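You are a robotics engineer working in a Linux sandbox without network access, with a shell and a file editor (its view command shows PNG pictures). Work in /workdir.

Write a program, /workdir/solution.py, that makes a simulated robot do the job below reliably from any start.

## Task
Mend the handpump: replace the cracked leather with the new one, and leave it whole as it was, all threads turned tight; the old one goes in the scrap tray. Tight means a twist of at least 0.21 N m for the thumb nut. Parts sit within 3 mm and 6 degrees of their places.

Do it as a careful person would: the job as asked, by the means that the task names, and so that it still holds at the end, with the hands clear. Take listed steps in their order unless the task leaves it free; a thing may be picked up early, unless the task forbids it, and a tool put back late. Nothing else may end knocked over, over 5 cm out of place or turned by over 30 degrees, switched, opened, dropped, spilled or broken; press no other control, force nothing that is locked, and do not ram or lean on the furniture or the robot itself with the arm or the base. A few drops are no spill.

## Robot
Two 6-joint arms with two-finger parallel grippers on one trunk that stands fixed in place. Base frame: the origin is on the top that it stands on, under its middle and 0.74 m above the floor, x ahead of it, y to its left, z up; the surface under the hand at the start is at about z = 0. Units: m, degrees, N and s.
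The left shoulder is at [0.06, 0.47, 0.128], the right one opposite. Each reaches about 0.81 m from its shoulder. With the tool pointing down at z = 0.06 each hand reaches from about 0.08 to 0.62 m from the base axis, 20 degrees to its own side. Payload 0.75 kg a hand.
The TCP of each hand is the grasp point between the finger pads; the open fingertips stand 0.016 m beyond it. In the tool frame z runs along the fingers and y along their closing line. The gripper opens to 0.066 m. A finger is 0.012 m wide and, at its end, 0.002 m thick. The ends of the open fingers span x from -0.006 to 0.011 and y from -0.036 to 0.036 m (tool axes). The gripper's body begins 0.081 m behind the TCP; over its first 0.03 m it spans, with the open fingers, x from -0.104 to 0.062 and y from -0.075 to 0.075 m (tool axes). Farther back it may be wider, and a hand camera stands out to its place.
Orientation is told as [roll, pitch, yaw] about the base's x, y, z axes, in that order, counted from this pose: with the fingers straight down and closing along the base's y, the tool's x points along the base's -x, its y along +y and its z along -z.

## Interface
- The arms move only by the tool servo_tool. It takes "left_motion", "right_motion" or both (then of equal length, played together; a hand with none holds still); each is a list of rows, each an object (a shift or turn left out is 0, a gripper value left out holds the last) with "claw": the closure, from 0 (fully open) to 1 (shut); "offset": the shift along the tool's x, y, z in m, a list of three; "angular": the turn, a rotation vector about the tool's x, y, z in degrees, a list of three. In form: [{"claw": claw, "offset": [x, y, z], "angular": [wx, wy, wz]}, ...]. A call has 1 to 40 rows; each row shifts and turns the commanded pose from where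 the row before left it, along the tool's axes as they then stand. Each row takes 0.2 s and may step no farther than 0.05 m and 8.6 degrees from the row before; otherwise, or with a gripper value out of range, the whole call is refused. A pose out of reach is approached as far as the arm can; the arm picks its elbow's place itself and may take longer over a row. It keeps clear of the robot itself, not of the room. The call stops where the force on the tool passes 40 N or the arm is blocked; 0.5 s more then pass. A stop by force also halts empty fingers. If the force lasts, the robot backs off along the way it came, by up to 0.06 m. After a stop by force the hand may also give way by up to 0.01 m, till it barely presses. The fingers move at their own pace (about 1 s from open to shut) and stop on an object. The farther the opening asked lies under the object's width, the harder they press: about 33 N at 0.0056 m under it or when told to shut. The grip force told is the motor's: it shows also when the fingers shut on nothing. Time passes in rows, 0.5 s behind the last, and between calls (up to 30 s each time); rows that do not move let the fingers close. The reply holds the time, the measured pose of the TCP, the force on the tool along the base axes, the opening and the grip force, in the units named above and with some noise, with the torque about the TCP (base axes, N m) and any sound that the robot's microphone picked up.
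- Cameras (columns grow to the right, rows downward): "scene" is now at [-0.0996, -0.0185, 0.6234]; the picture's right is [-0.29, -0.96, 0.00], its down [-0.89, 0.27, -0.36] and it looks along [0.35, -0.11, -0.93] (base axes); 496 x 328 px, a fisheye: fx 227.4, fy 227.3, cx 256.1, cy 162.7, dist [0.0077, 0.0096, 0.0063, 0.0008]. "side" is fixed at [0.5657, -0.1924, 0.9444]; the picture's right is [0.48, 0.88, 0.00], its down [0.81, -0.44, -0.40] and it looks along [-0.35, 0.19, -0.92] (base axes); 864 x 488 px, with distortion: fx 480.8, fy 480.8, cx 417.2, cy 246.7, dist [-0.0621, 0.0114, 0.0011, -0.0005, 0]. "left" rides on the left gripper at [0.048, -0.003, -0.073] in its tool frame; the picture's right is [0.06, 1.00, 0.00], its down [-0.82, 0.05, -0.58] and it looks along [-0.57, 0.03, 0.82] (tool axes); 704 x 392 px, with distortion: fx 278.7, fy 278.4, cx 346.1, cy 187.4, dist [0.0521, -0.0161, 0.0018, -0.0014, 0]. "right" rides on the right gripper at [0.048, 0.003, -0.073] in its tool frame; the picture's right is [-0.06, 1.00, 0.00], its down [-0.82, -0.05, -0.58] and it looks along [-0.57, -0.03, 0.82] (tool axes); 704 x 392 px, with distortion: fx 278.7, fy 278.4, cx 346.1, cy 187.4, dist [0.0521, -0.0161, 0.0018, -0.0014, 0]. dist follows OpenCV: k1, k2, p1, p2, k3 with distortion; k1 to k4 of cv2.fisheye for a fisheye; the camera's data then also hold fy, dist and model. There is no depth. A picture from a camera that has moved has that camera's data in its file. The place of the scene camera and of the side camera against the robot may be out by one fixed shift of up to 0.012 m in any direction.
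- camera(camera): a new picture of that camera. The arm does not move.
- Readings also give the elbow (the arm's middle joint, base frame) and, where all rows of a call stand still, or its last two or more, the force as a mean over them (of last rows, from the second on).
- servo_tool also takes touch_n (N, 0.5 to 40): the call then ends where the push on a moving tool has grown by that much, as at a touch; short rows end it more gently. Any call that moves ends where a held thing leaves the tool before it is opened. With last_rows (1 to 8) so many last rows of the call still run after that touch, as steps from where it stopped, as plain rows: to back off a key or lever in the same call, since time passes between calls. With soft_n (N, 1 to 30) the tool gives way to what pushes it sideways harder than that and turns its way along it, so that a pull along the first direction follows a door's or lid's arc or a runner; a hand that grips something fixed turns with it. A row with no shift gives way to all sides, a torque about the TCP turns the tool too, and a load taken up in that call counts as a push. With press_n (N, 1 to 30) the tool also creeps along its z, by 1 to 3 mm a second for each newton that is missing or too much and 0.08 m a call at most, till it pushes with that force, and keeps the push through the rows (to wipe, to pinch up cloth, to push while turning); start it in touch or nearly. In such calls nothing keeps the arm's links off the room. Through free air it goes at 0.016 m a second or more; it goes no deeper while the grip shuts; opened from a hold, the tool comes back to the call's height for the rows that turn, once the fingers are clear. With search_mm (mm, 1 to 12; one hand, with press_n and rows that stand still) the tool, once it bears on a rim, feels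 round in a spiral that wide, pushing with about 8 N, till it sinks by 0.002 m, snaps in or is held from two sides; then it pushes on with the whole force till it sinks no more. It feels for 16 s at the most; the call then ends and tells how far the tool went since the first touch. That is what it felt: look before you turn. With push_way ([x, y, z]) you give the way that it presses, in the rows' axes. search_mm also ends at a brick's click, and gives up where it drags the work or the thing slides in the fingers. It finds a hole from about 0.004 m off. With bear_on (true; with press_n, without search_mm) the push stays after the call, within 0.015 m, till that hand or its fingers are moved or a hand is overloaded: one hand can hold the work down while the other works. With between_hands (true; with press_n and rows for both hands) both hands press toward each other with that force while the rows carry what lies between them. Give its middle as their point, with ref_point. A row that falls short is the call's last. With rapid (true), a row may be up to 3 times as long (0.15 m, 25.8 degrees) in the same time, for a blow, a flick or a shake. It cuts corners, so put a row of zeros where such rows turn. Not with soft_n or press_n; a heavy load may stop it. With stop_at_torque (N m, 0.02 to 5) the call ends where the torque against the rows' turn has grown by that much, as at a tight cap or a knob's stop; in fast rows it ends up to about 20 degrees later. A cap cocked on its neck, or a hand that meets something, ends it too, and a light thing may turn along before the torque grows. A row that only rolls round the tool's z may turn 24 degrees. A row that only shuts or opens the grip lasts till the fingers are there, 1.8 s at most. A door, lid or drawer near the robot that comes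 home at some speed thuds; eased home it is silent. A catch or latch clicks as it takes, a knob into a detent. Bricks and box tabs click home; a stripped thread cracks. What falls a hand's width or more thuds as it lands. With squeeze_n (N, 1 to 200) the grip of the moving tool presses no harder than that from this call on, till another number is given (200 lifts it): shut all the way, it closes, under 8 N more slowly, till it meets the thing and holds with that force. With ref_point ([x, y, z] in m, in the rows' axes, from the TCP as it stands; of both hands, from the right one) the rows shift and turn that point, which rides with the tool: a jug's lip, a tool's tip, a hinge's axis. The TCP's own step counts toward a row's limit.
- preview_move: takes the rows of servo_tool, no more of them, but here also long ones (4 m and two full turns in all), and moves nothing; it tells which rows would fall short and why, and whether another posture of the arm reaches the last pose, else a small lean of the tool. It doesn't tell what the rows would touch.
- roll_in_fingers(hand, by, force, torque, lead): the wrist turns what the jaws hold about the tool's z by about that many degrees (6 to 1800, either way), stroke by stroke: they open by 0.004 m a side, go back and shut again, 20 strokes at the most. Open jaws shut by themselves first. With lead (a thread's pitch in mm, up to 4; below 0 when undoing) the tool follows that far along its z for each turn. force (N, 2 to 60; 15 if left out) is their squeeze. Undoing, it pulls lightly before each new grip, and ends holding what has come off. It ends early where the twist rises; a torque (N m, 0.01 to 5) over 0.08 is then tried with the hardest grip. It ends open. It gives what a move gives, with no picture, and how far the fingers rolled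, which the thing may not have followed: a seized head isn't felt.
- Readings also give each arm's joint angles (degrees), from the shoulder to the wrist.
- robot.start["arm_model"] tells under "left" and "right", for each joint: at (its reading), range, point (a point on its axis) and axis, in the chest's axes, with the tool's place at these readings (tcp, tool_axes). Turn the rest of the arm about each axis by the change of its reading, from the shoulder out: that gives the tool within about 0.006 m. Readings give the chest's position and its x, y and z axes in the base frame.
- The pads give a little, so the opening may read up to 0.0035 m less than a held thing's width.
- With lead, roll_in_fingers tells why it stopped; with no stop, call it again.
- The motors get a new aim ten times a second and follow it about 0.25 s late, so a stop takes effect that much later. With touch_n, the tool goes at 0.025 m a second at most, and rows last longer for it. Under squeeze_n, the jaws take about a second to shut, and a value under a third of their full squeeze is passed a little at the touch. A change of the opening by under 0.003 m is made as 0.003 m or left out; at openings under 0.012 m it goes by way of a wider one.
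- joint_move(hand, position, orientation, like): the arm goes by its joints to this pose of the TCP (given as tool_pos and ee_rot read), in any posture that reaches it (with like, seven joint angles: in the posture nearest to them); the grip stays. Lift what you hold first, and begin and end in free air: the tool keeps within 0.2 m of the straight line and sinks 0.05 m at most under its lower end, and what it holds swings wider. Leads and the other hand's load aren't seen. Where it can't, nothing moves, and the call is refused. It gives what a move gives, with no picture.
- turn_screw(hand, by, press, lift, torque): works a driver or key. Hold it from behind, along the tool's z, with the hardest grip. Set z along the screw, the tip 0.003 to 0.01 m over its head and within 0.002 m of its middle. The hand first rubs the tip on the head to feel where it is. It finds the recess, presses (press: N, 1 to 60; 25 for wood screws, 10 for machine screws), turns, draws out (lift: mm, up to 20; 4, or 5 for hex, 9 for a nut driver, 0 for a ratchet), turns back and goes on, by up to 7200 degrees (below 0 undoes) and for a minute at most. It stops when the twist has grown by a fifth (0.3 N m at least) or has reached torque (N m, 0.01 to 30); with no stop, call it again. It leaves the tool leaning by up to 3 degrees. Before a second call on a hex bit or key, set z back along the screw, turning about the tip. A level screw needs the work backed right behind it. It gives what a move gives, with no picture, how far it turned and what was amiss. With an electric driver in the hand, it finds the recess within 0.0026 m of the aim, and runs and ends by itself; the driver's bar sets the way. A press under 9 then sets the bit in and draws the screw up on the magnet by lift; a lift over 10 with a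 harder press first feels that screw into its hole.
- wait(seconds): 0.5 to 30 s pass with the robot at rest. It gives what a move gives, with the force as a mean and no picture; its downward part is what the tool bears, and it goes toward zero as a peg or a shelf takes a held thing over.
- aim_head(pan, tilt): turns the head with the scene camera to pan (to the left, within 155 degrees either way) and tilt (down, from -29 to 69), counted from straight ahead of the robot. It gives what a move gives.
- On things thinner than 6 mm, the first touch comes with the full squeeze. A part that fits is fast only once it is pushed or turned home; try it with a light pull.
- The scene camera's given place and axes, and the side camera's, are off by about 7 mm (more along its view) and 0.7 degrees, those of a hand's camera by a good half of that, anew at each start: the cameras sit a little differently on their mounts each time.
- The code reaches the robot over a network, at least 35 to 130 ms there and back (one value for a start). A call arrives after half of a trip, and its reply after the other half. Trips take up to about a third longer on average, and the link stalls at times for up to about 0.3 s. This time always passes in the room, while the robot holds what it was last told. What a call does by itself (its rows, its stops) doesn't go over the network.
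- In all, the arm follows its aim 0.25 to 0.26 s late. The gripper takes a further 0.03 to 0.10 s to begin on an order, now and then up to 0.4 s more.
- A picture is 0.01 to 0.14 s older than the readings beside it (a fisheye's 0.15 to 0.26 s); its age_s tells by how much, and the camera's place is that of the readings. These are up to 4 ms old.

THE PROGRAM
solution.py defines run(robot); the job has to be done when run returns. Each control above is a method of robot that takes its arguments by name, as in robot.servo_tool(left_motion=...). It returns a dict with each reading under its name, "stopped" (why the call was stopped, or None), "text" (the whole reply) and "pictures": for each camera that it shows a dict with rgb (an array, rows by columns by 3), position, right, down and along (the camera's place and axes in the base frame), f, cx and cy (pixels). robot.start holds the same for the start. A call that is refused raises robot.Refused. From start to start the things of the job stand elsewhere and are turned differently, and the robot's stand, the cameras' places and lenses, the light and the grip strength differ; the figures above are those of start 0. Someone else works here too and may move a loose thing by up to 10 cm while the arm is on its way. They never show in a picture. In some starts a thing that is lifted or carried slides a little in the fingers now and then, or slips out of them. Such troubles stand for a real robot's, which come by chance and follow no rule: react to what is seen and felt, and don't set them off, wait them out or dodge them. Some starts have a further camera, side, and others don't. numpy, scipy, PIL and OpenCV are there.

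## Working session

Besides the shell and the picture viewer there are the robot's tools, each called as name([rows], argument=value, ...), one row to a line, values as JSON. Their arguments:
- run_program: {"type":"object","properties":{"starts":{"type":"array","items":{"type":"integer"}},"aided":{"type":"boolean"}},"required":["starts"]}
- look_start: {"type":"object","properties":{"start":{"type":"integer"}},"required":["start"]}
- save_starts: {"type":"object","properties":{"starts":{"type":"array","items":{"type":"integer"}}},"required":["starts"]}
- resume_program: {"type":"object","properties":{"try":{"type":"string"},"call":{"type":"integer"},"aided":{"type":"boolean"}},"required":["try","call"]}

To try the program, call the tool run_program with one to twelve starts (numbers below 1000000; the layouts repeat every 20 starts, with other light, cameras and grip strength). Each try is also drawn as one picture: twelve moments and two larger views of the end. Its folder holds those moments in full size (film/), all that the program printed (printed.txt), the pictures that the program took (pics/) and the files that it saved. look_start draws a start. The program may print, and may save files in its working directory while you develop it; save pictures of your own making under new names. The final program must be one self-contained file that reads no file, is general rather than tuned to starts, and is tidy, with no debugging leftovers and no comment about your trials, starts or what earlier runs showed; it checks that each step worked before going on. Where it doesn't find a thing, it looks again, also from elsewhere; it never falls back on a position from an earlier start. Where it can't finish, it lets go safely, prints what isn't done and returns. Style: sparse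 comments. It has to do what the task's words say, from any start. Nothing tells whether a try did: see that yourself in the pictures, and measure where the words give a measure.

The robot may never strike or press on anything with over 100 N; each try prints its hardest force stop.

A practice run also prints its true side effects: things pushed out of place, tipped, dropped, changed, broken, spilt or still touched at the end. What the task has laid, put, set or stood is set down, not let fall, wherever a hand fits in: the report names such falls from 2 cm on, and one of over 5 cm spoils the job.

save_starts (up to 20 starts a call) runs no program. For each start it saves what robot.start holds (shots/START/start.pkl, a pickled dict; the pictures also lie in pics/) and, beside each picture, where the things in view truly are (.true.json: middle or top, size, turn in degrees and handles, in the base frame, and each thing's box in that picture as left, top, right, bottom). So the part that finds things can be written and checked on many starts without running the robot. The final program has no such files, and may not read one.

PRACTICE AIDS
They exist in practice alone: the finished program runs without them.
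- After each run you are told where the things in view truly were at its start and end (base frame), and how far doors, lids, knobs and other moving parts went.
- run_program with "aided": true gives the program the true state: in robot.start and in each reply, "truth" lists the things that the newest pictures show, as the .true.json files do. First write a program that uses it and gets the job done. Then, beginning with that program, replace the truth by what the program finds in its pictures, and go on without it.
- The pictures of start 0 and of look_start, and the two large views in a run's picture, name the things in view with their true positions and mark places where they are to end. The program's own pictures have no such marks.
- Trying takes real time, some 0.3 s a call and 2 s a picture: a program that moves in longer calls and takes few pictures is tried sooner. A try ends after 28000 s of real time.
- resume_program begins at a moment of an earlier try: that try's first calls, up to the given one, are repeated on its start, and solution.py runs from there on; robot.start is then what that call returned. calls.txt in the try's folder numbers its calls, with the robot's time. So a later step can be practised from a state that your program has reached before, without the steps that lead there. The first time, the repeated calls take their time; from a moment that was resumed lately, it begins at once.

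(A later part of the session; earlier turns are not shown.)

View /workdir/tmp/all_scene.png

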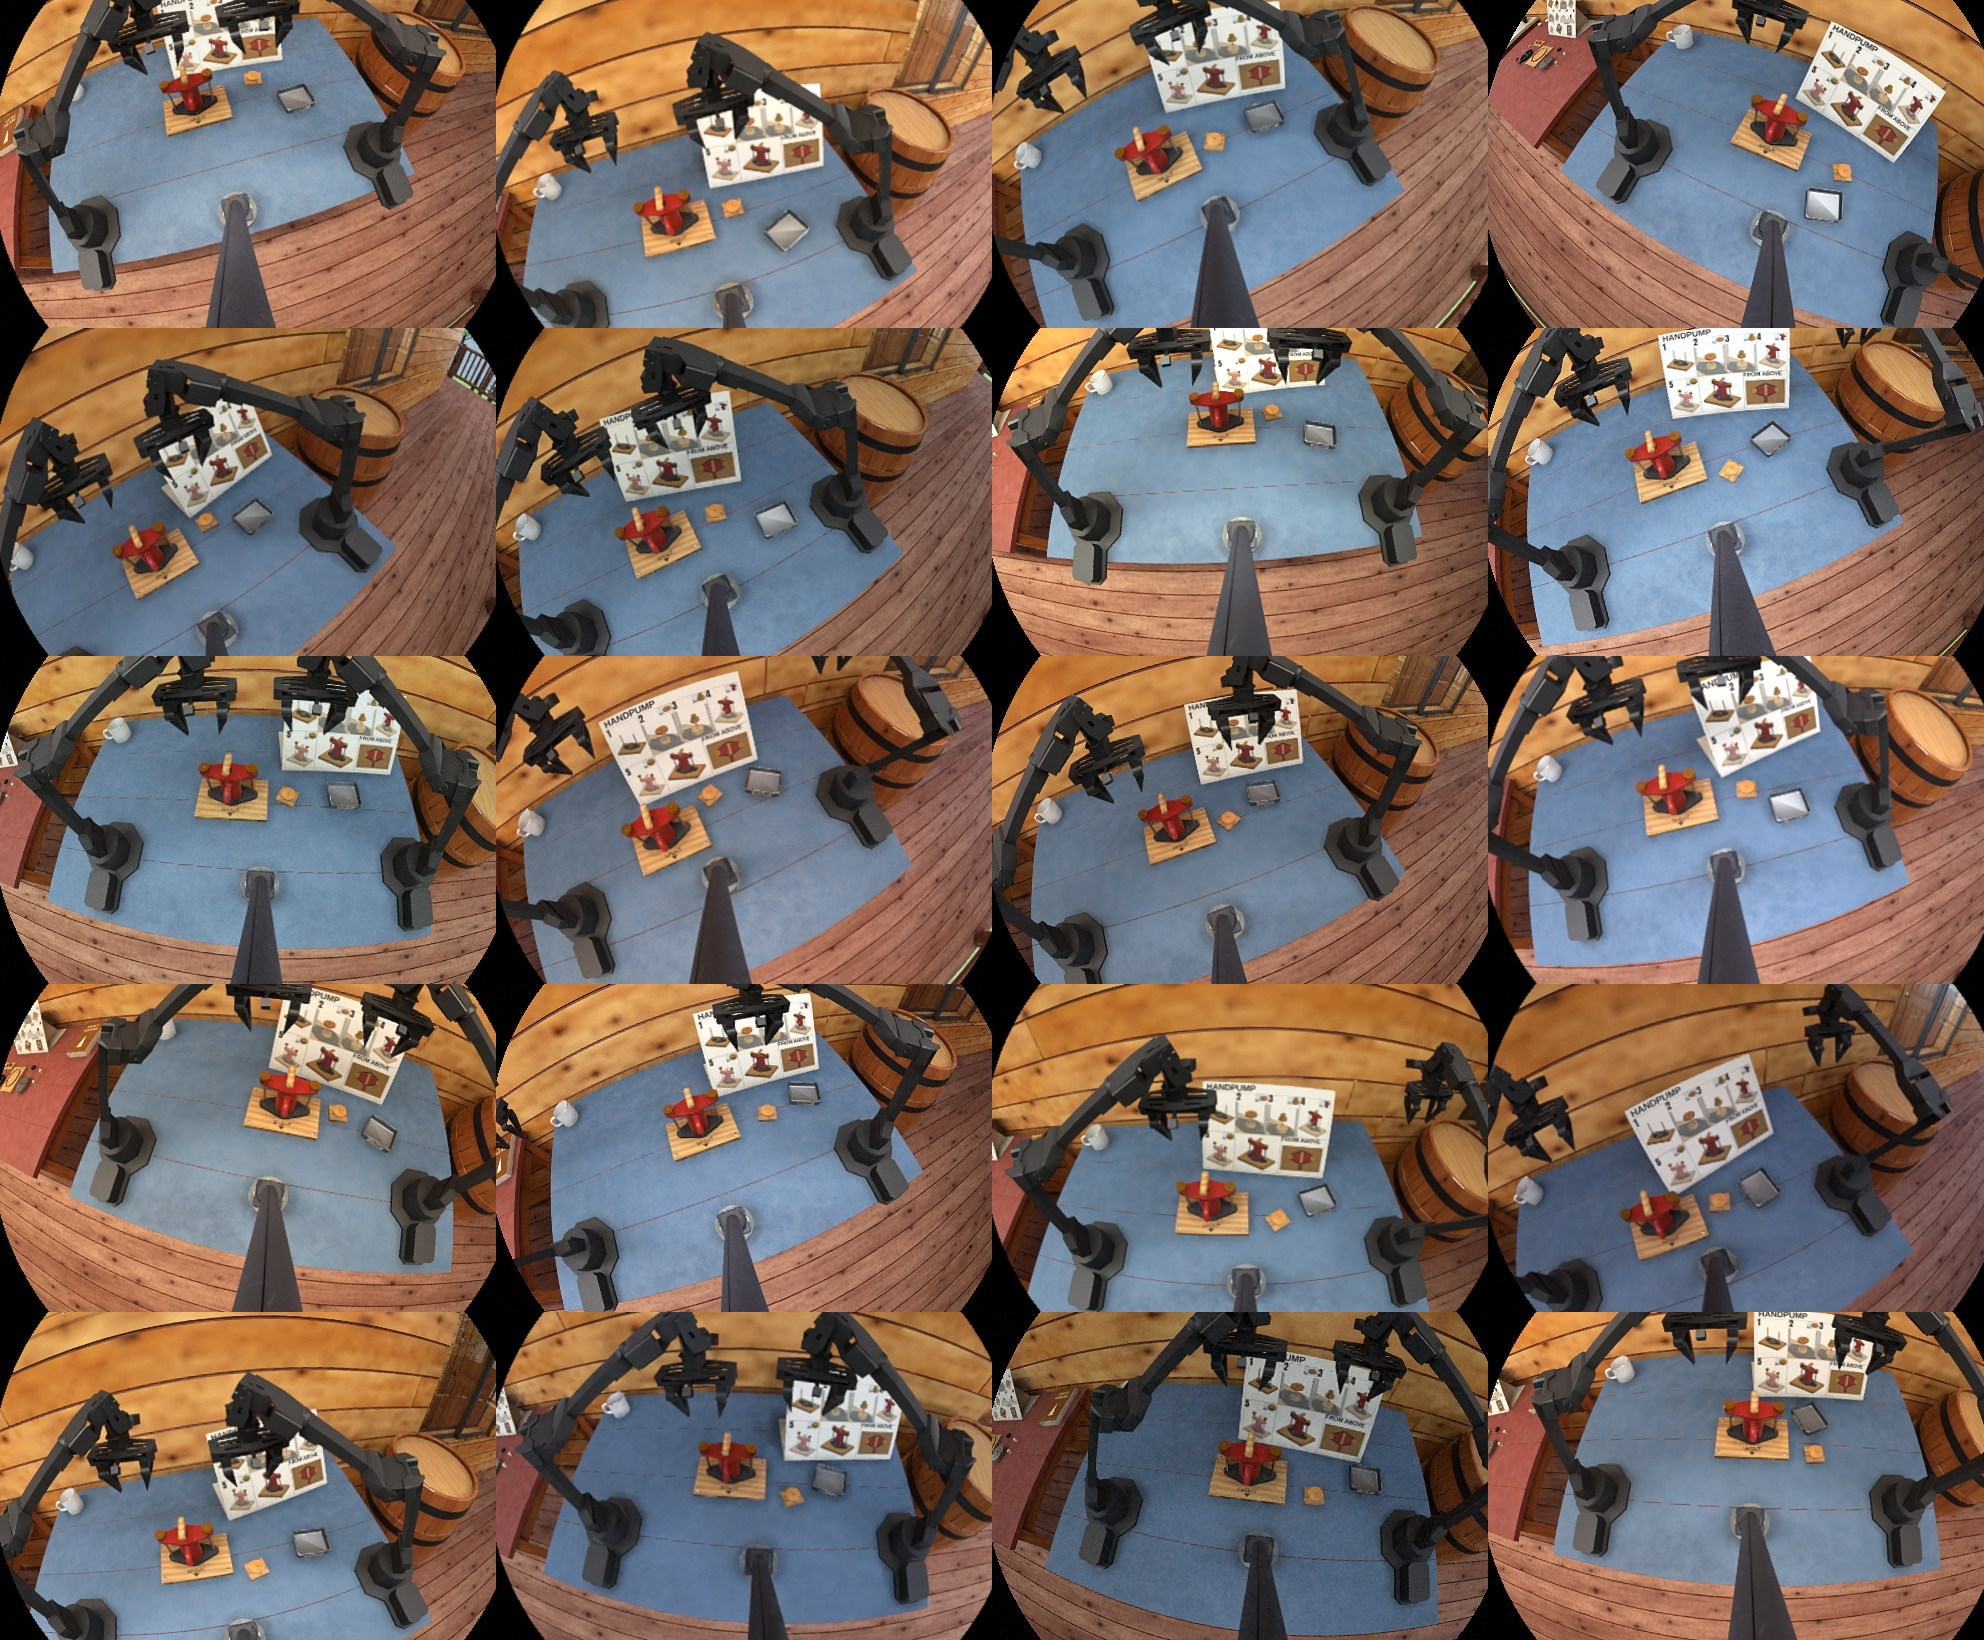

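View /workdir/tmp/all_right.png

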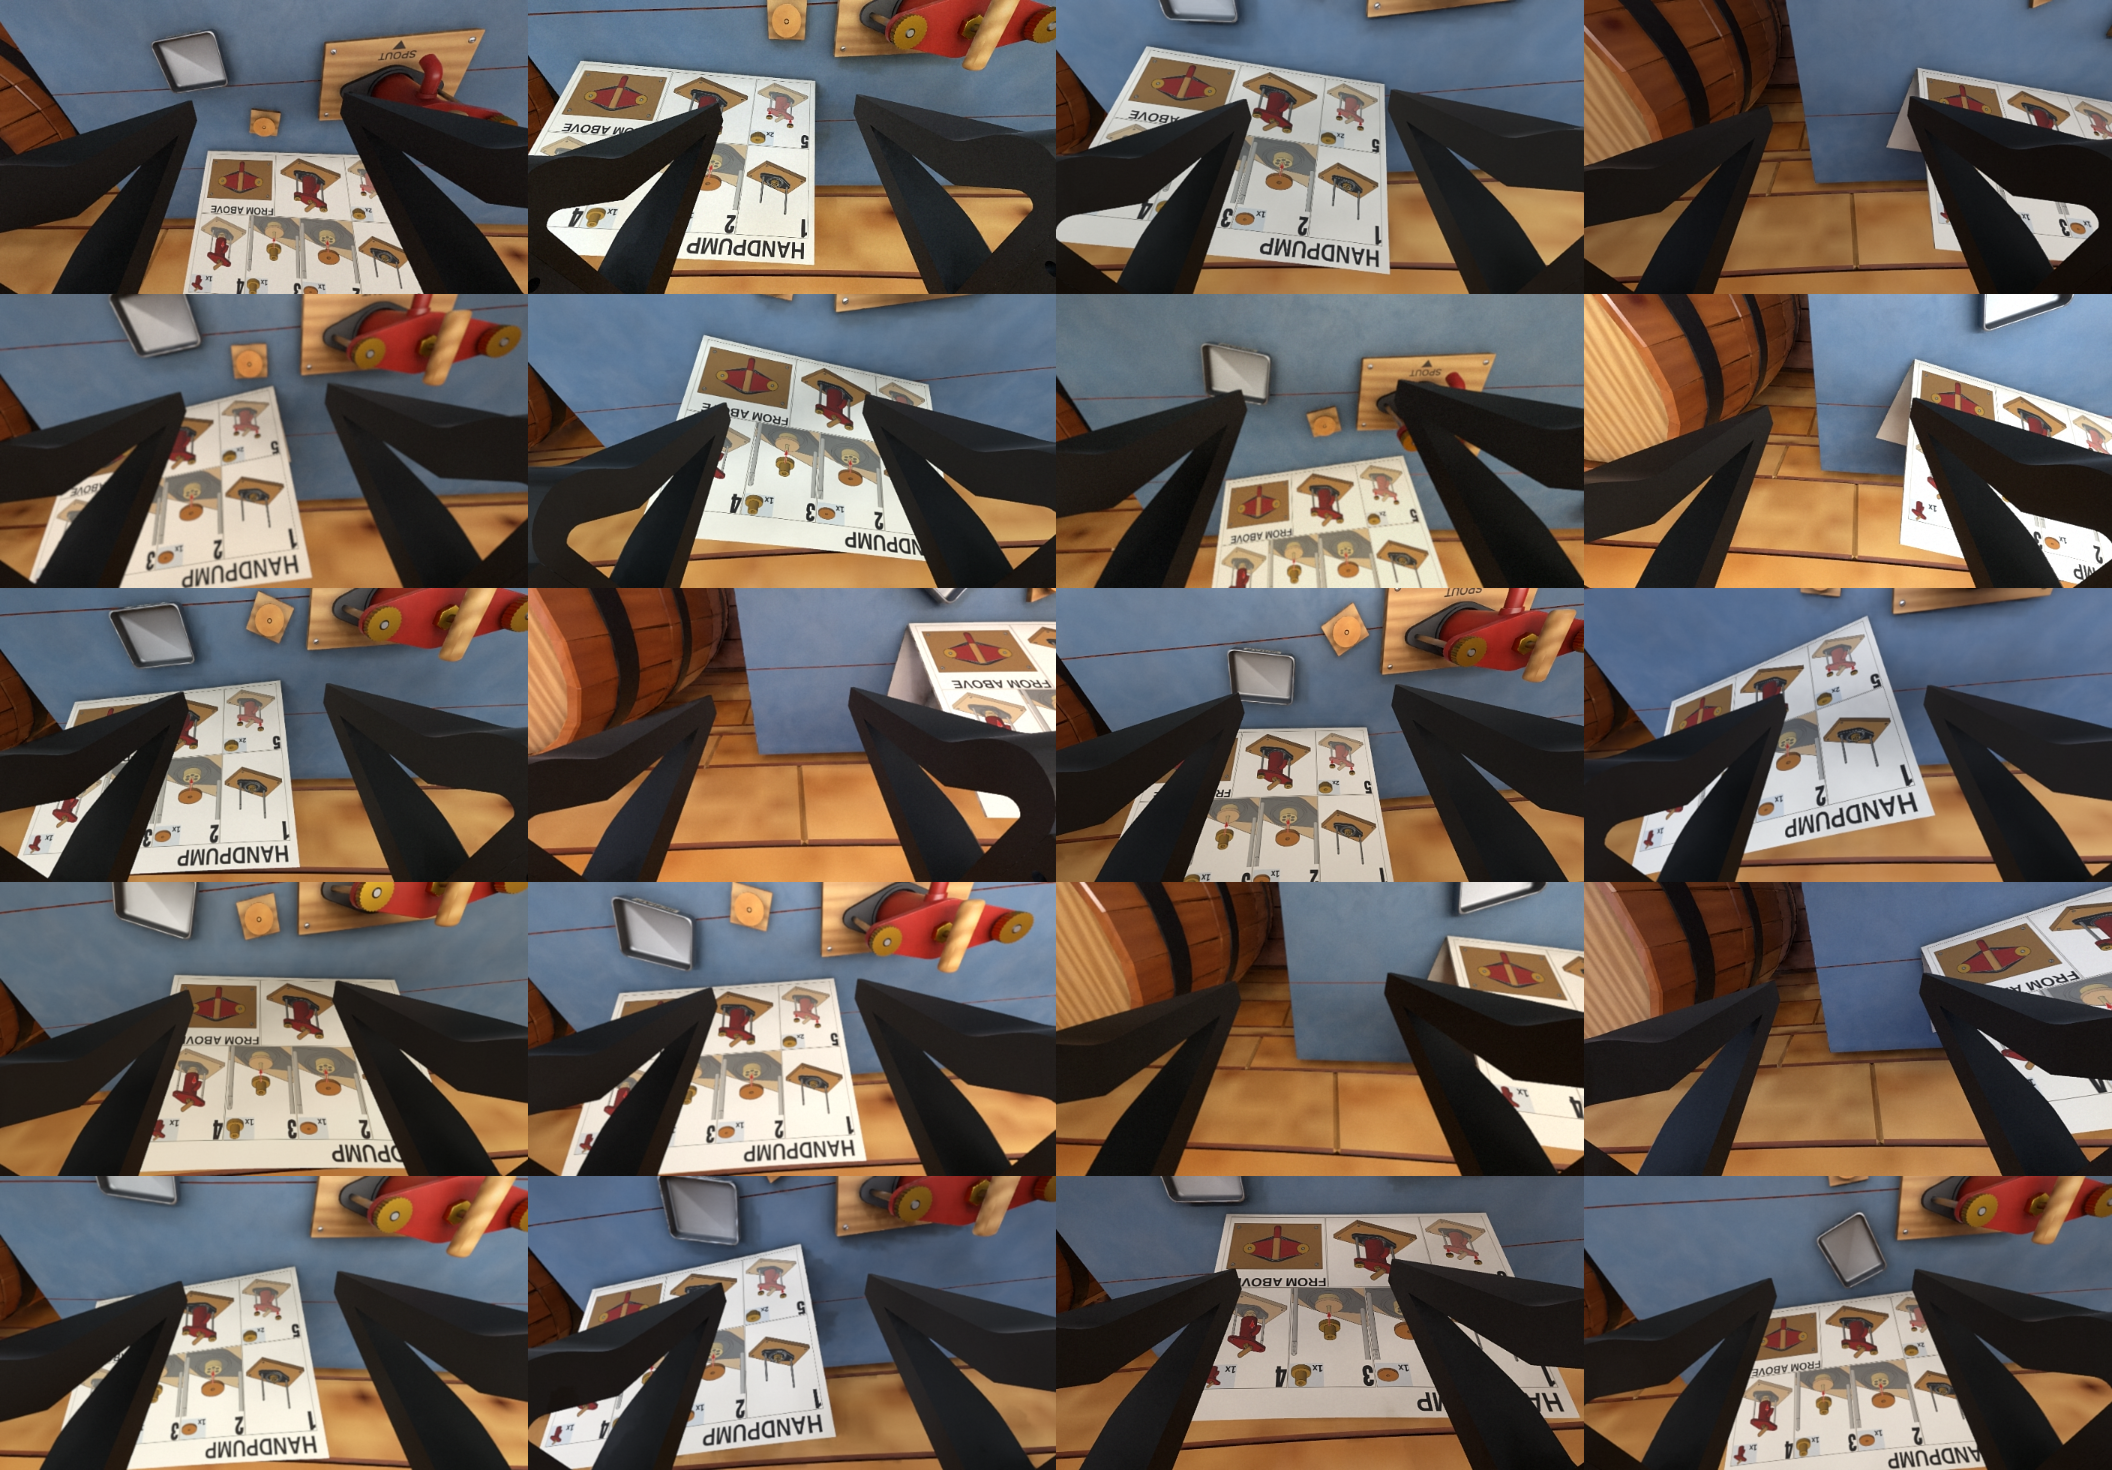

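```bash
cd /workdir; python3 -c "
import cv2, numpy as np
a=cv2.imread('shots/12/pics/000_right.png')[::-1,::-1]
b=cv2.imread('shots/13/pics/000_right.png')[::-1,::-1]
cv2.imwrite('tmp/a.png',np.vstack([cv2.resize(a[:280,100:600],None,fx=3,fy=3,interpolation=cv2.INTER_CUBIC),cv2.resize(b[:,:500],None,fx=3,fy=3,interpolation=cv2.INTER_CUBIC)]))
"
```

```text
(no output)
```

View /workdir/tmp/a.png

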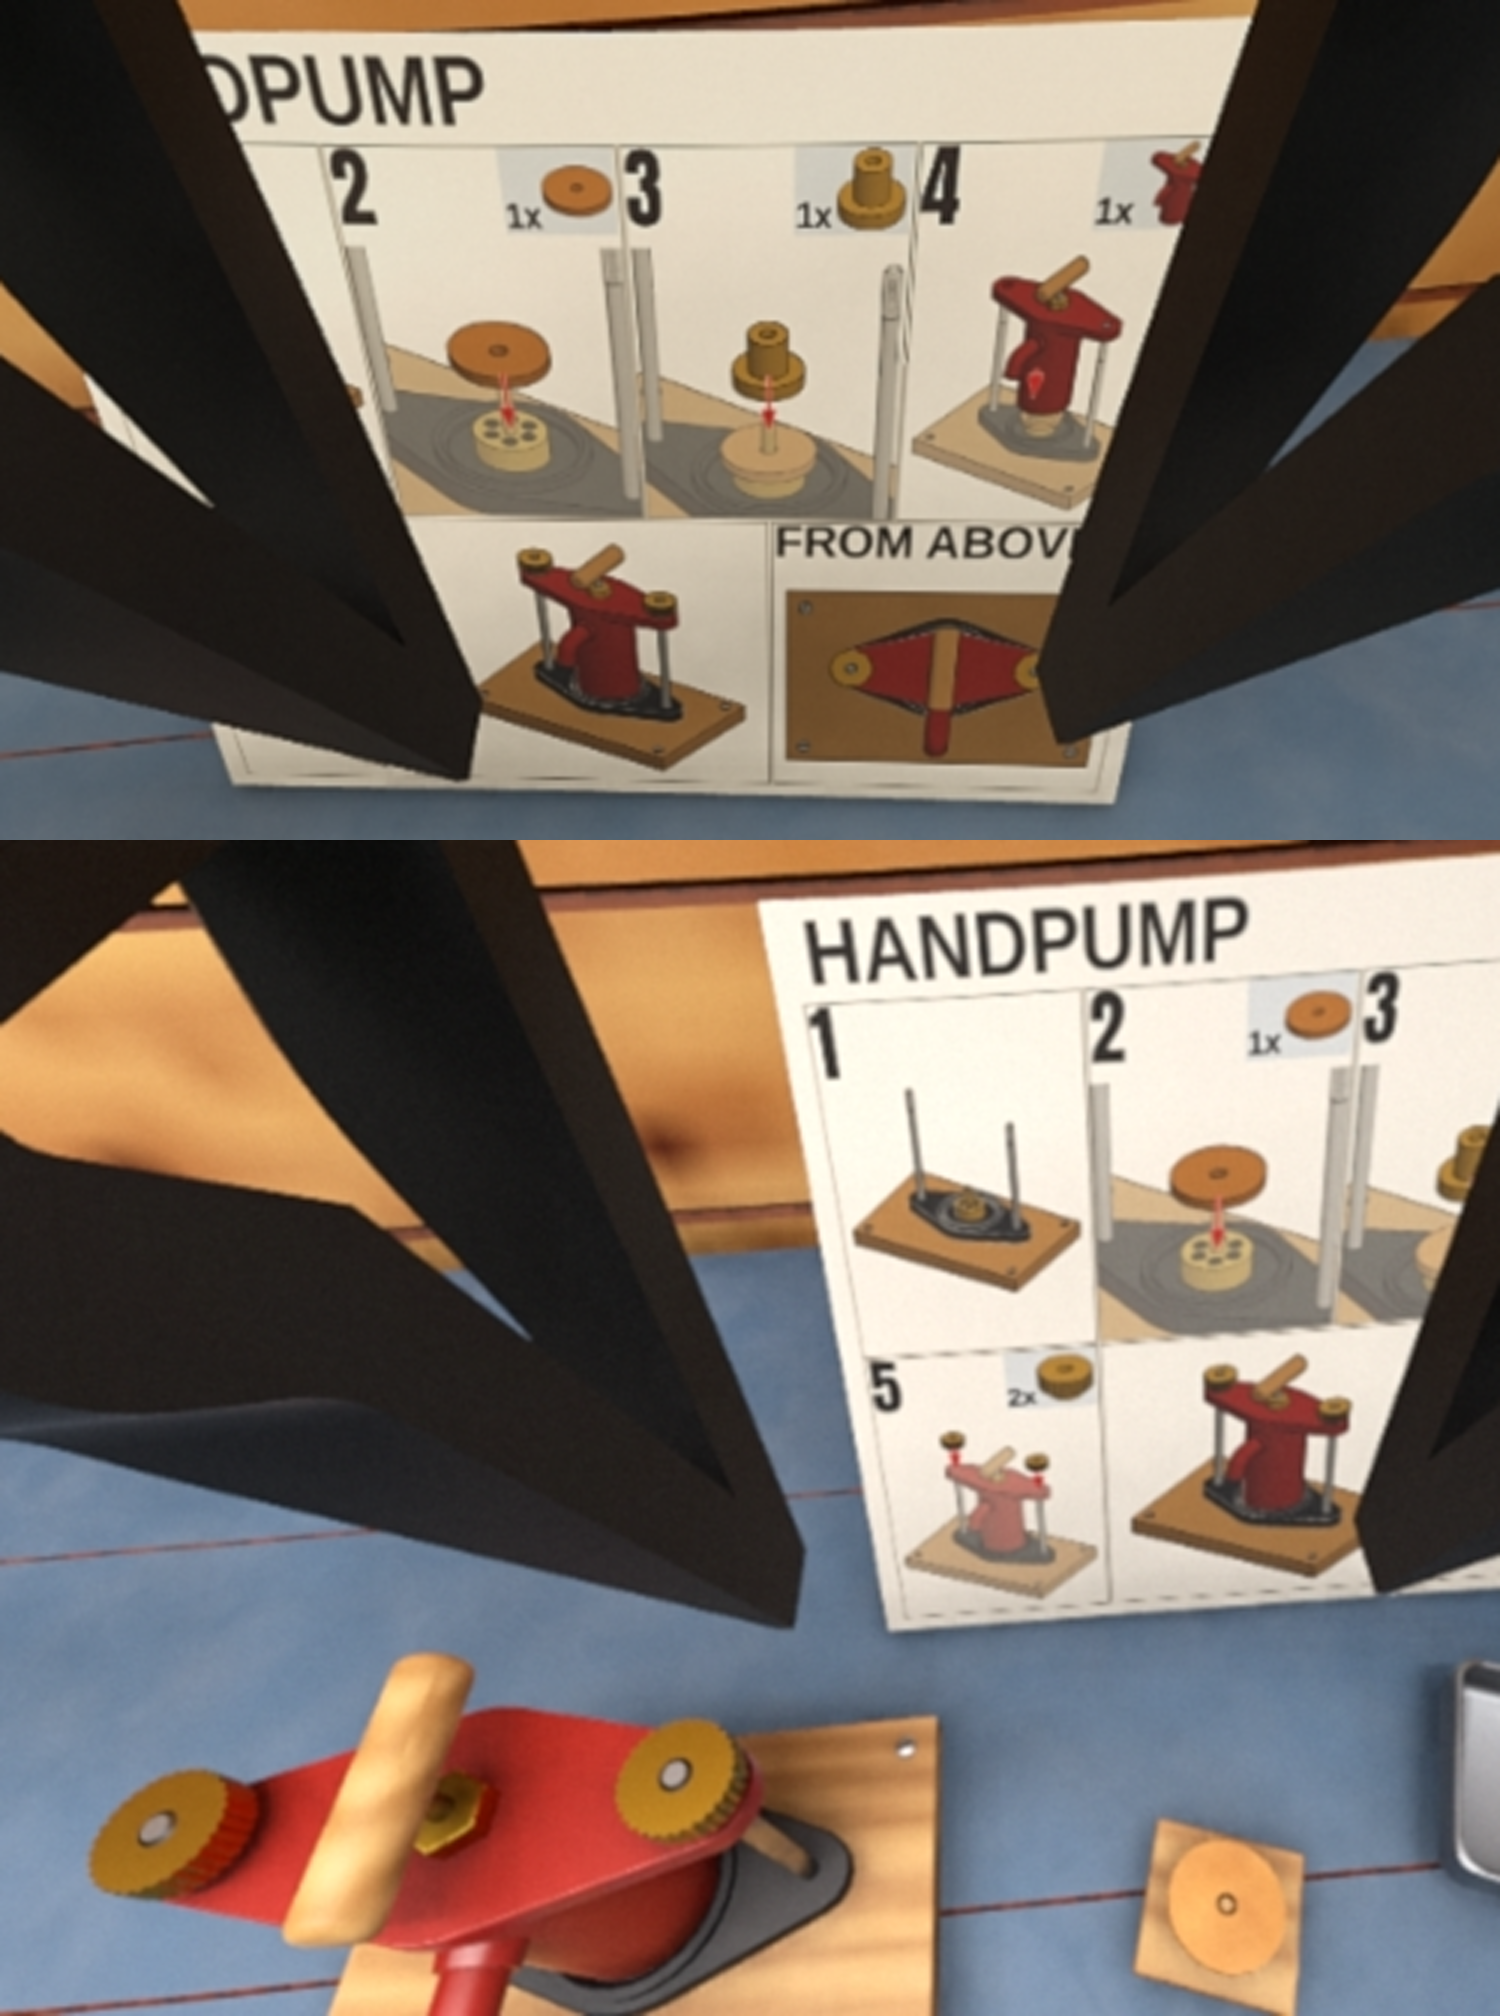

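```bash
mkdir -p /workdir/dev && cd /workdir && cat > dev/x0.py <<'EOF'
import numpy as np, cv2, pickle, os, sys, time
from scipy.spatial.transform import Rotation as Rot

R0 = np.diag([-1., 1., -1.])
def rpy_R(rpy): return Rot.from_euler('xyz', rpy, degrees=True).as_matrix() @ R0
def R_rpy(R): return Rot.from_matrix(R @ R0).as_euler('xyz', degrees=True)
def rotv(v): return Rot.from_rotvec(np.radians(v)).as_matrix()
def vrot(R): return np.degrees(Rot.from_matrix(R).as_rotvec())
np.set_printoptions(precision=4, suppress=True, linewidth=160)

class X:
    def __init__(s, robot):
        s.r = robot; s.last = robot.start; s.log = []
        s.cmd = {h: s.read(h) for h in ('left', 'right')}
    def read(s, h):
        return np.array(s.last[h + '_tool_pos']), rpy_R(s.last[h + '_ee_rot'])
    def call(s, name, **kw):
        r = getattr(s.r, name)(**kw)
        if 'left_tool_pos' in r: s.last = r
        s.log.append((name, kw, r))
        return r
    def show(s, h, tag=''):
        p, R = s.read(h); pc, Rc = s.cmd[h]; r = s.last
        print(tag, h, 't', r['clock'], 'p', p, 'err', np.round((p - pc) * 1000, 1), np.round(vrot(R @ Rc.T), 1), 'F', r[h + '_wrist_force'], 'T', r[h + '_ft_torque'], 'w', r[h + '_grip_width'], r[h + '_grasp_force'], 'q', r[h + '_joint angles'], 'STOP', r['stopped'])
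    def rows(s, h, p, R, step=0.03, astep=8):
        p0, Rc = s.cmd[h]; p = np.array(p, float)
        w = vrot(Rc.T @ R)
        n = int(max(1, np.ceil(np.linalg.norm(p - p0) / step), np.ceil(np.linalg.norm(w) / astep)))
        out = []
        for i in range(n):
            Ri = Rc @ rotv(w * i / n)
            out.append({'offset': (Ri.T @ (p - p0) / n).tolist(), 'angular': (w / n).tolist()})
        return out
    def go(s, h, p, R=None, step=0.03, astep=8, claw=None, tag='', **kw):
        if R is None: R = s.cmd[h][1]
        rows = s.rows(h, p, R, step, astep)
        if claw is not None: rows[0]['claw'] = claw
        for i in range(0, len(rows), 40):
            r = s.call('servo_tool', **{h + '_motion': rows[i:i + 40]}, **kw)
        s.cmd[h] = (np.array(p, float), R)
        s.show(h, tag)
        return r
    def grip(s, h, claw, **kw):
        r = s.call('servo_tool', **{h + '_motion': [{'claw': claw}]}, **kw)
        s.show(h, 'grip')
        return r
    def pic(s, c): return s.call('camera', camera=c)
    def save(s):
        pickle.dump([('start', {}, s.r.start)] + s.log, open('log.pkl', 'wb'))
EOF
cat > dev/e1.py <<'EOF'

def run(robot):
    x = X(robot)
    print(os.getcwd(), sys.version)
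    try:
        h = 'left'
        p, R = x.cmd[h]
        r = x.go(h, p + [0, 0, 0]); print(r['text']); print(r.keys(), r['pictures'].keys())
        x.go(h, p + [-0.03, 0, 0])
        x.go(h, p + [-0.03, 0, 0])
        x.go(h, p + [-0.031, 0, 0])
        x.go(h, p + [-0.032, 0, 0])
        x.go(h, p + [-0.033, 0, 0])
        x.go(h, p + [-0.034, 0, 0])
        x.go(h, p + [-0.035, 0, 0])
        x.go(h, p + [-0.034, 0, 0])
        x.go(h, p + [-0.033, 0, 0])
        x.go(h, p + [-0.032, 0, 0])
        x.go(h, p + [-0.031, 0, 0])
        x.go(h, p + [-0.030, 0, 0])
        x.go(h, p + [-0.030, 0, 0.002])
        x.go(h, p + [-0.030, 0, 0.004])
        x.go(h, p + [-0.030, 0, 0.006])
        x.go(h, p + [-0.030, 0, 0.008])
        x.go(h, p + [-0.030, 0, 0.006])
        x.go(h, p + [-0.030, 0, 0.004])
        r = x.pic('left'); print(r['text'], r.keys())
        x.go('right', [0.2, -0.3, 0.3], rpy_R([0, 0, 0]))
        x.go(h, [0.24, 0.1, 0.26], rpy_R([0, 0, 0])); x.pic(h)
        x.go(h, [0.275, 0.164, 0.22], rpy_R([0, 0, 0])); x.pic(h)
        x.go(h, [0.275, 0.164, 0.22], rpy_R([0, 0, -90])); x.pic(h)
        x.go(h, [0.275, 0.30, 0.22], rpy_R([0, 0, -90])); x.pic(h)
        x.go(h, [0.275, 0.27, 0.10], rpy_R([0, 0, -90])); x.pic(h)
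        x.pic('side'); x.pic('scene')
        r = x.call('preview_move', left_motion=[{'offset': [-0.5, 0, 0]}]); print(r)
    finally:
        x.save()
EOF
cat dev/x0.py dev/e1.py > solution.py
```

```text
(no output)
```

run_program(starts=[1], aided=true)

```text
start 1: the program ran to its end; ended at 27 s after 34 calls; force stops 0; side effects: none; picture: runs/002_start1/film.png
truly, at the start (base frame, m): new leather middle [0.278, -0.088, 0.023], turned -93.0 degrees; pump barrel middle [0.254, 0.1, 0.09], turned -90.0 degrees; thumb nut middle [0.275, 0.164, 0.15], turned -90.0 degrees; thumb nut middle [0.275, 0.036, 0.15], turned -90.0 degrees; lift pump scrap top [0.145, -0.215, 0.004], turned -68.0 degrees; pump plunger middle [0.275, 0.1, 0.117], slid to -0.0 (shut 0.0, open 0.04); peg board middle [0.278, -0.088, 0.012], turned -93.0 degrees; handpump leaflet middle [0.452, -0.259, 0.133], turned -97.0 degrees; scrap tray middle [0.145, -0.215, 0.013], turned -68.0 degrees
truly, at the end (base frame, m): new leather middle [0.278, -0.088, 0.023], turned -93.0 degrees; pump barrel middle [0.254, 0.1, 0.09], turned -90.0 degrees; thumb nut middle [0.275, 0.164, 0.15], turned -90.0 degrees; thumb nut middle [0.275, 0.036, 0.15], turned -90.0 degrees; lift pump scrap top [0.145, -0.215, 0.004], turned -68.0 degrees; pump plunger middle [0.275, 0.1, 0.117], slid to -0.0 (shut 0.0, open 0.04); scrap tray middle [0.145, -0.215, 0.013], turned -68.0 degrees; handpump leaflet middle [0.452, -0.259, 0.133], turned -97.0 degrees; peg board middle [0.278, -0.088, 0.012], turned -93.0 degrees
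truly, parts that move: pump plunger slides from 0 (shut) to 40 (open) mm: -0 at the start, -0 to -0 on the way, -0 at the end
1045 0.2632] err [-0.2  4.5  3.2] [ 0.3 -0.1  0.2] F [-3.5, 7.4, -4.2] T [0.19, 0.1, -0.03] w 0.066 0.1 q [63.9, 10.3, 0.0, 70.1, -0.2, 99.9, 64.0] STOP None
 left t 20.4 p [0.2755 0.1603 0.2133] err [ 0.5 -3.7 -6.7] [1.1 0.5 0.2] F [5.9, -7.7, 3.2] T [0.16, 0.06, -0.01] w 0.066 0.0 q [55.3, 4.3, 0.0, 87.5, -0.2, 89.4, 55.4] STOP None
 left t 23.5 p [0.276  0.162  0.2136] err [ 1.  -2.  -6.4] [0.8 0.4 0.1] F [0.3, -1.6, -1.4] T [-0.16, -0.1, 0.0] w 0.066 0.1 q [55.0, 3.9, 0.0, 88.1, -0.2, 89.0, -34.9] STOP None
 left t 25.2 p [0.2781 0.2967 0.2184] err [ 3.1 -3.3 -1.6] [ 0.4  0.4 -0.2] F [5.5, -4.5, 2.1] T [0.06, 0.02, -0.02] w 0.066 0.0 q [38.5, -14.7, 0.0, 107.7, -0.1, 87.7, -51.7] STOP None
 left t 26.9 p [0.2788 0.2708 0.1068] err [3.8 0.8 6.8] [-0.5 -0.7 -0.2] F [-0.2, 1.1, 3.7] T [0.15, 0.12, -0.01] w 0.066 0.1 q [42.4, -7.3, 0.0, 122.2, -0.1, 64.2, -47.8] STOP None
{'stopped': None, 'text': 'left hand would fall short: row 1 (row 1: the arm is stretched; short by 0.162 m and 0.0 degrees; no clear posture reaches the last pose from here)', 'left hand would fall short': 'row 1 (row 1: the arm is stretched; short by 0.162 m and 0.0 degrees; no clear posture reaches the last pose from here)', 'truth': [{'name': 'new leather', 'centre': [0.278, -0.088, 0.023], 'size': [0.044, 0.044, 0.005], 'yaw': -93.0, 'tilt': 0, 'foot_top_z': [0.02, 0.025]}, {'name': 'pump barrel', 'centre': [0.254, 0.1, 0.09], 'size': [0.158, 0.105, 0.12], 'yaw': -90.0, 'tilt': 0, 'foot_top_z': [0.03, 0.15]}, {'name': 'thumb nut', 'centre': [0.275, 0.164, 0.15], 'size': [0.03, 0.03, 0.016], 'yaw': -90.0, 'tilt': 0, 'foot_top_z': [0.142, 0.158]}, {'name': 'thumb nut', 'centre':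 [0.275, 0.036, 0.15], 'size': [0.03, 0.03, 0.016], 'yaw': -90.0, 'tilt': 0, 'foot_top_z': [0.142, 0.158]}, {'name': 'lift pump scrap', 'top': [0.145, -0.215, 0.004], 'size': [0.104, 0.084], 'yaw': -68.0}, {'name': 'pump plunger', 'centre': [0.275, 0.1, 0.117], 'handles': [[0.275, 0.1, 0.17]], 'moves': 'slides', 'axis': [0.0, 0.0, 1.0], 'now': -0.0, 'shut_open': [0.0, 0.04]}, {'name': 'scrap tray', 'centre': [0.145, -0.215, 0.013], 'size': [0.11, 0.09, 0.026], 'yaw': -68.0, 'tilt': 0, 'foot_top_z': [0.0, 0.026]}, {'name': 'handpump leaflet', 'centre': [0.452, -0.259, 0.133], 'size': [0.42, 0.193, 0.265], 'yaw': -97.0, 'tilt': 0, 'foot_top_z': [0.0, 0.265]}, {'name': 'peg board', 'centre': [0.278, -0.088, 0.012], 'size': [0.06, 0.056, 0.024], 'yaw': -93.0, 'tilt': 0, 'foot_top_z': [0.0, 0.024]}], 'pictures': {}}
```

```bash
cd /workdir; ls -R runs | head -60; cut -c1-220 runs/002_start1/printed.txt | head -75; cat runs/002_start1/calls.txt | cut -c1-150 | head -5
```

```text
runs:
002_start1

runs/002_start1:
calls.txt
film
film.png
log.pkl
pics
printed.txt
solution.py

runs/002_start1/film:
00_0s.png
01_6s.png
02_6s.png
03_11s.png
04_11s.png
05_18s.png
06_18s.png
07_23s.png
08_23s.png
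09_27s.png
10_27s.png
11_27s.png

runs/002_start1/pics:
000_left.json
000_left.png
000_right.json
000_right.png
000_scene.json
000_scene.png
000_side.json
000_side.png
022_left.json
022_left.png
026_left.json
026_left.png
028_left.json
028_left.png
031_left.json
031_left.png
033_left.json
033_left.png
035_left.json
035_left.png
036_side.json
036_side.png
037_scene.json
037_scene.png
/workdir/runs/002_start1 3.13.15 (main, Aug  5 2026, 12:25:43) [GCC 15.3.0]
 left t 0.8 p [0.3013 0.1863 0.3151] err [-0.1  0.1 -0.1] [0. 0. 0.] F [2.6, -2.6, 2.8] T [0.1, 0.11, 0.01] w 0.066 0.0 q [49.7, 5.8, 0.0, 65.9, -0.1, 108.8, 49.6] STOP None
clock: 0.8
left_tool_pos: [0.3013, 0.1863, 0.3151]
left_ee_rot: [0.4, 0.2, 0.0]
left_wrist_force: [2.6, -2.6, 2.8]
left_mean force: [1.56, -2.17, 2.68]
left_ft_torque: [0.1, 0.11, 0.01]
left_grip_width: 0.066
left_grasp_force: 0.0
left_joint angles: [49.7, 5.8, 0.0, 65.9, -0.1, 108.8, 49.6]
left_elbow: [0.1182, 0.4021, 0.4208]
right_tool_pos: [0.2784, -0.0836, 0.3118]
right_ee_rot: [-0.8, 0.4, 0.1]
right_wrist_force: [3.9, 4.6, 4.3]
right_mean force: [2.82, 5.02, 4.46]
right_ft_torque: [-0.14, 0.13, 0.03]
right_grip_width: 0.066
right_grasp_force: 0.1
right_joint angles: [60.5, 24.7, 0.0, 38.3, 0.0, 117.9, 60.4]
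right_elbow: [0.1479, -0.3139, 0.3759]
left joints allow a turn about the tool's z of: [220.0, -120.0]
chest position: [0.0001, 0.0, 0.1279]
chest axes: [[1.0, 0.0, 0.0], [0.0, 1.0, 0.0], [0.0, 0.0, 1.0]]
head pan, tilt: [-20.6, 49.1]
dict_keys(['stopped', 'text', 'clock', 'left_tool_pos', 'left_ee_rot', 'left_wrist_force', 'left_mean force', 'left_ft_torque', 'left_grip_width', 'left_grasp_force', 'left_joint angles', 'left_elbow', 'right_tool_pos', 
 left t 1.8 p [0.2742 0.1826 0.3094] err [ 2.8 -3.6 -5.8] [ 0.9  0.6 -0.1] F [6.4, -6.2, 5.3] T [0.18, 0.14, -0.03] w 0.066 0.0 q [53.4, 3.2, 0.0, 70.4, -0.1, 107.9, 53.2] STOP None
 left t 2.6 p [0.2735 0.183  0.3092] err [ 2.1 -3.2 -6. ] [ 0.9  0.6 -0.1] F [5.5, -6.0, 4.8] T [0.14, 0.18, -0.02] w 0.066 0.3 q [53.4, 3.0, 0.0, 70.6, -0.1, 107.9, 53.2] STOP None
 left t 3.4 p [0.2723 0.183  0.3094] err [ 1.9 -3.2 -5.8] [ 0.9  0.6 -0.1] F [5.9, -7.6, 5.0] T [0.15, 0.19, -0.05] w 0.066 0.0 q [53.6, 2.8, 0.0, 70.9, -0.1, 107.9, 53.4] STOP None
 left t 4.2 p [0.2716 0.1832 0.3095] err [ 2.2 -3.  -5.7] [ 0.9  0.6 -0.1] F [5.5, -5.6, 4.9] T [0.13, 0.14, -0.01] w 0.066 0.1 q [53.7, 2.7, 0.0, 71.0, -0.1, 107.8, 53.5] STOP None
 left t 5.0 p [0.2712 0.1835 0.3097] err [ 2.8 -2.7 -5.5] [ 0.9  0.6 -0.1] F [6.3, -6.8, 5.3] T [0.13, 0.18, -0.02] w 0.066 0.1 q [53.7, 2.6, 0.0, 71.1, -0.1, 107.8, 53.5] STOP None
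 left t 5.8 p [0.2698 0.1834 0.3099] err [ 2.4 -2.8 -5.3] [ 0.8  0.5 -0.1] F [5.6, -7.2, 5.3] T [0.14, 0.1, -0.05] w 0.066 0.1 q [53.9, 2.5, 0.0, 71.2, -0.1, 107.8, 53.7] STOP None
 left t 6.6 p [0.2693 0.1832 0.3099] err [ 2.9 -3.  -5.3] [ 0.8  0.5 -0.1] F [5.4, -6.6, 4.7] T [0.09, 0.11, -0.01] w 0.066 0.1 q [53.9, 2.4, 0.0, 71.2, -0.1, 107.8, 53.8] STOP None
 left t 7.4 p [0.2693 0.1832 0.3099] err [ 1.9 -3.  -5.3] [ 0.8  0.5 -0.1] F [4.4, -5.4, 3.7] T [0.07, 0.1, -0.04] w 0.066 0.1 q [54.0, 2.4, 0.0, 71.2, -0.1, 107.8, 53.8] STOP None
 left t 8.2 p [0.2693 0.1833 0.3099] err [ 0.9 -2.9 -5.3] [ 0.8  0.5 -0.1] F [0.1, -2.6, 0.4] T [0.0, 0.05, 0.03] w 0.066 0.1 q [53.9, 2.4, 0.0, 71.3, -0.1, 107.8, 53.8] STOP None
 left t 8.9 p [0.2693 0.1834 0.3101] err [-0.1 -2.8 -5.1] [ 0.8  0.5 -0.1] F [1.8, -3.5, 1.1] T [0.03, 0.09, 0.0] w 0.066 0.0 q [53.9, 2.4, 0.0, 71.3, -0.1, 107.8, 53.8] STOP None
 left t 9.8 p [0.27   0.1842 0.3104] err [-0.4 -2.  -4.8] [ 0.8  0.5 -0. ] F [3.4, -3.3, 2.3] T [0.11, 0.13, 0.01] w 0.066 0.1 q [53.8, 2.3, 0.0, 71.3, -0.1, 107.8, 53.7] STOP None
 left t 10.6 p [0.2709 0.1846 0.3103] err [-0.5 -1.6 -4.9] [ 0.8  0.5 -0. ] F [-0.5, 0.2, -0.7] T [0.05, 0.08, 0.0] w 0.066 0.0 q [53.6, 2.3, 0.0, 71.3, -0.1, 107.8, 53.5] STOP None
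 left t 11.3 p [0.2711 0.1849 0.3113] err [-0.3 -1.3 -5.9] [ 0.7  0.4 -0. ] F [-1.9, 2.2, -5.0] T [-0.22, -0.11, 0.02] w 0.066 0.0 q [53.6, 2.3, 0.0, 71.1, -0.1, 107.8, 53.4] STOP None
 left t 12.1 p [0.2713 0.185  0.3147] err [-0.1 -1.2 -4.5] [ 0.5  0.2 -0. ] F [-2.8, 2.9, -5.1] T [-0.2, -0.12, -0.03] w 0.066 0.0 q [53.6, 2.3, 0.0, 70.4, -0.1, 108.3, 53.4] STOP None
 left t 12.9 p [0.2707 0.1858 0.3182] err [-0.7 -0.4 -3. ] [ 0.4  0.2 -0. ] F [-2.5, 2.1, -5.4] T [-0.16, -0.11, 0.0] w 0.066 0.0 q [53.6, 2.3, 0.0, 69.8, -0.1, 108.8, 53.4] STOP None
 left t 13.8 p [0.2706 0.1859 0.3214] err [-0.8 -0.3 -1.8] [ 0.2 -0.  -0. ] F [-2.7, 4.1, -6.3] T [-0.18, -0.1, 0.01] w 0.066 0.1 q [53.5, 2.3, 0.0, 69.1, -0.1, 109.2, 53.4] STOP None
 left t 14.6 p [0.2706 0.1859 0.3216] err [-0.8 -0.3  0.4] [ 0.1 -0.  -0. ] F [-2.2, 2.0, -1.4] T [-0.02, -0.01, 0.01] w 0.066 0.0 q [53.5, 2.3, 0.0, 69.1, -0.1, 109.2, 53.4] STOP None
 left t 15.3 p [0.2708 0.1856 0.3216] err [-0.6 -0.6  2.4] [-0.  -0.1 -0. ] F [2.4, -2.9, 4.4] T [0.2, 0.15, -0.04] w 0.066 0.0 q [53.5, 2.3, 0.0, 69.1, -0.1, 109.1, 53.4] STOP None
taken dict_keys(['stopped', 'text', 'taken', 'truth', 'pictures'])
 right t 17.7 p [ 0.2014 -0.2971  0.3011] err [1.4 2.9 1.1] [ 0.4 -0.3 -0.2] F [2.7, 4.7, 3.4] T [0.17, -0.14, -0.06] w 0.066 0.0 q [50.6, -24.2, 0.0, 99.8, 0.1, 103.9, 50.8] STOP None
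 left t 19.1 p [0.2398 0.1045 0.2632] err [-0.2  4.5  3.2] [ 0.3 -0.1  0.2] F [-3.5, 7.4, -4.2] T [0.19, 0.1, -0.03] w 0.066 0.1 q [63.9, 10.3, 0.0, 70.1, -0.2, 99.9, 64.0] STOP None
 left t 20.4 p [0.2755 0.1603 0.2133] err [ 0.5 -3.7 -6.7] [1.1 0.5 0.2] F [5.9, -7.7, 3.2] T [0.16, 0.06, -0.01] w 0.066 0.0 q [55.3, 4.3, 0.0, 87.5, -0.2, 89.4, 55.4] STOP None
 left t 23.5 p [0.276  0.162  0.2136] err [ 1.  -2.  -6.4] [0.8 0.4 0.1] F [0.3, -1.6, -1.4] T [-0.16, -0.1, 0.0] w 0.066 0.1 q [55.0, 3.9, 0.0, 88.1, -0.2, 89.0, -34.9] STOP None
 left t 25.2 p [0.2781 0.2967 0.2184] err [ 3.1 -3.3 -1.6] [ 0.4  0.4 -0.2] F [5.5, -4.5, 2.1] T [0.06, 0.02, -0.02] w 0.066 0.0 q [38.5, -14.7, 0.0, 107.7, -0.1, 87.7, -51.7] STOP None
 left t 26.9 p [0.2788 0.2708 0.1068] err [3.8 0.8 6.8] [-0.5 -0.7 -0.2] F [-0.2, 1.1, 3.7] T [0.15, 0.12, -0.01] w 0.066 0.1 q [42.4, -7.3, 0.0, 122.2, -0.1, 64.2, -47.8] STOP None
{'stopped': None, 'text': 'left hand would fall short: row 1 (row 1: the arm is stretched; short by 0.162 m and 0.0 degrees; no clear posture reaches the last pose from here)', 'left hand would fall short': 'row 1 (row 1
1 0.8 s servo_tool
2 1.8 s servo_tool
3 2.6 s servo_tool
4 3.4 s servo_tool
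5 4.2 s servo_tool
```

```bash
cd /workdir; cat > dev/mont.py <<'EOF'
import sys, cv2, numpy as np, os
def mont(files, out, cols=2, scale=1.0):
    ims=[]
    for f in files:
        im=cv2.imread(f) if isinstance(f,str) else f
        im=cv2.resize(im,None,fx=scale,fy=scale,interpolation=cv2.INTER_CUBIC if scale>1 else cv2.INTER_AREA)
        if isinstance(f,str): cv2.putText(im,os.path.basename(f)[:-4],(3,14),0,0.5,(0,255,0),1)
        ims.append(im)
    H=max(i.shape[0] for i in ims); W=max(i.shape[1] for i in ims)
    rows=(len(ims)+cols-1)//cols
    o=np.zeros((rows*H,cols*W,3),np.uint8)
    for k,i in enumerate(ims): o[k//cols*H:k//cols*H+i.shape[0],k%cols*W:k%cols*W+i.shape[1]]=i
    cv2.imwrite(out,o)
if __name__=='__main__':
    mont(sys.argv[3:],'/workdir/tmp/a.png',int(sys.argv[1]),float(sys.argv[2]))
EOF
python3 dev/mont.py 2 1 runs/002_start1/pics/0{26,28,31,33,35}_left.png runs/002_start1/film/11*
```

```text
(no output)
```

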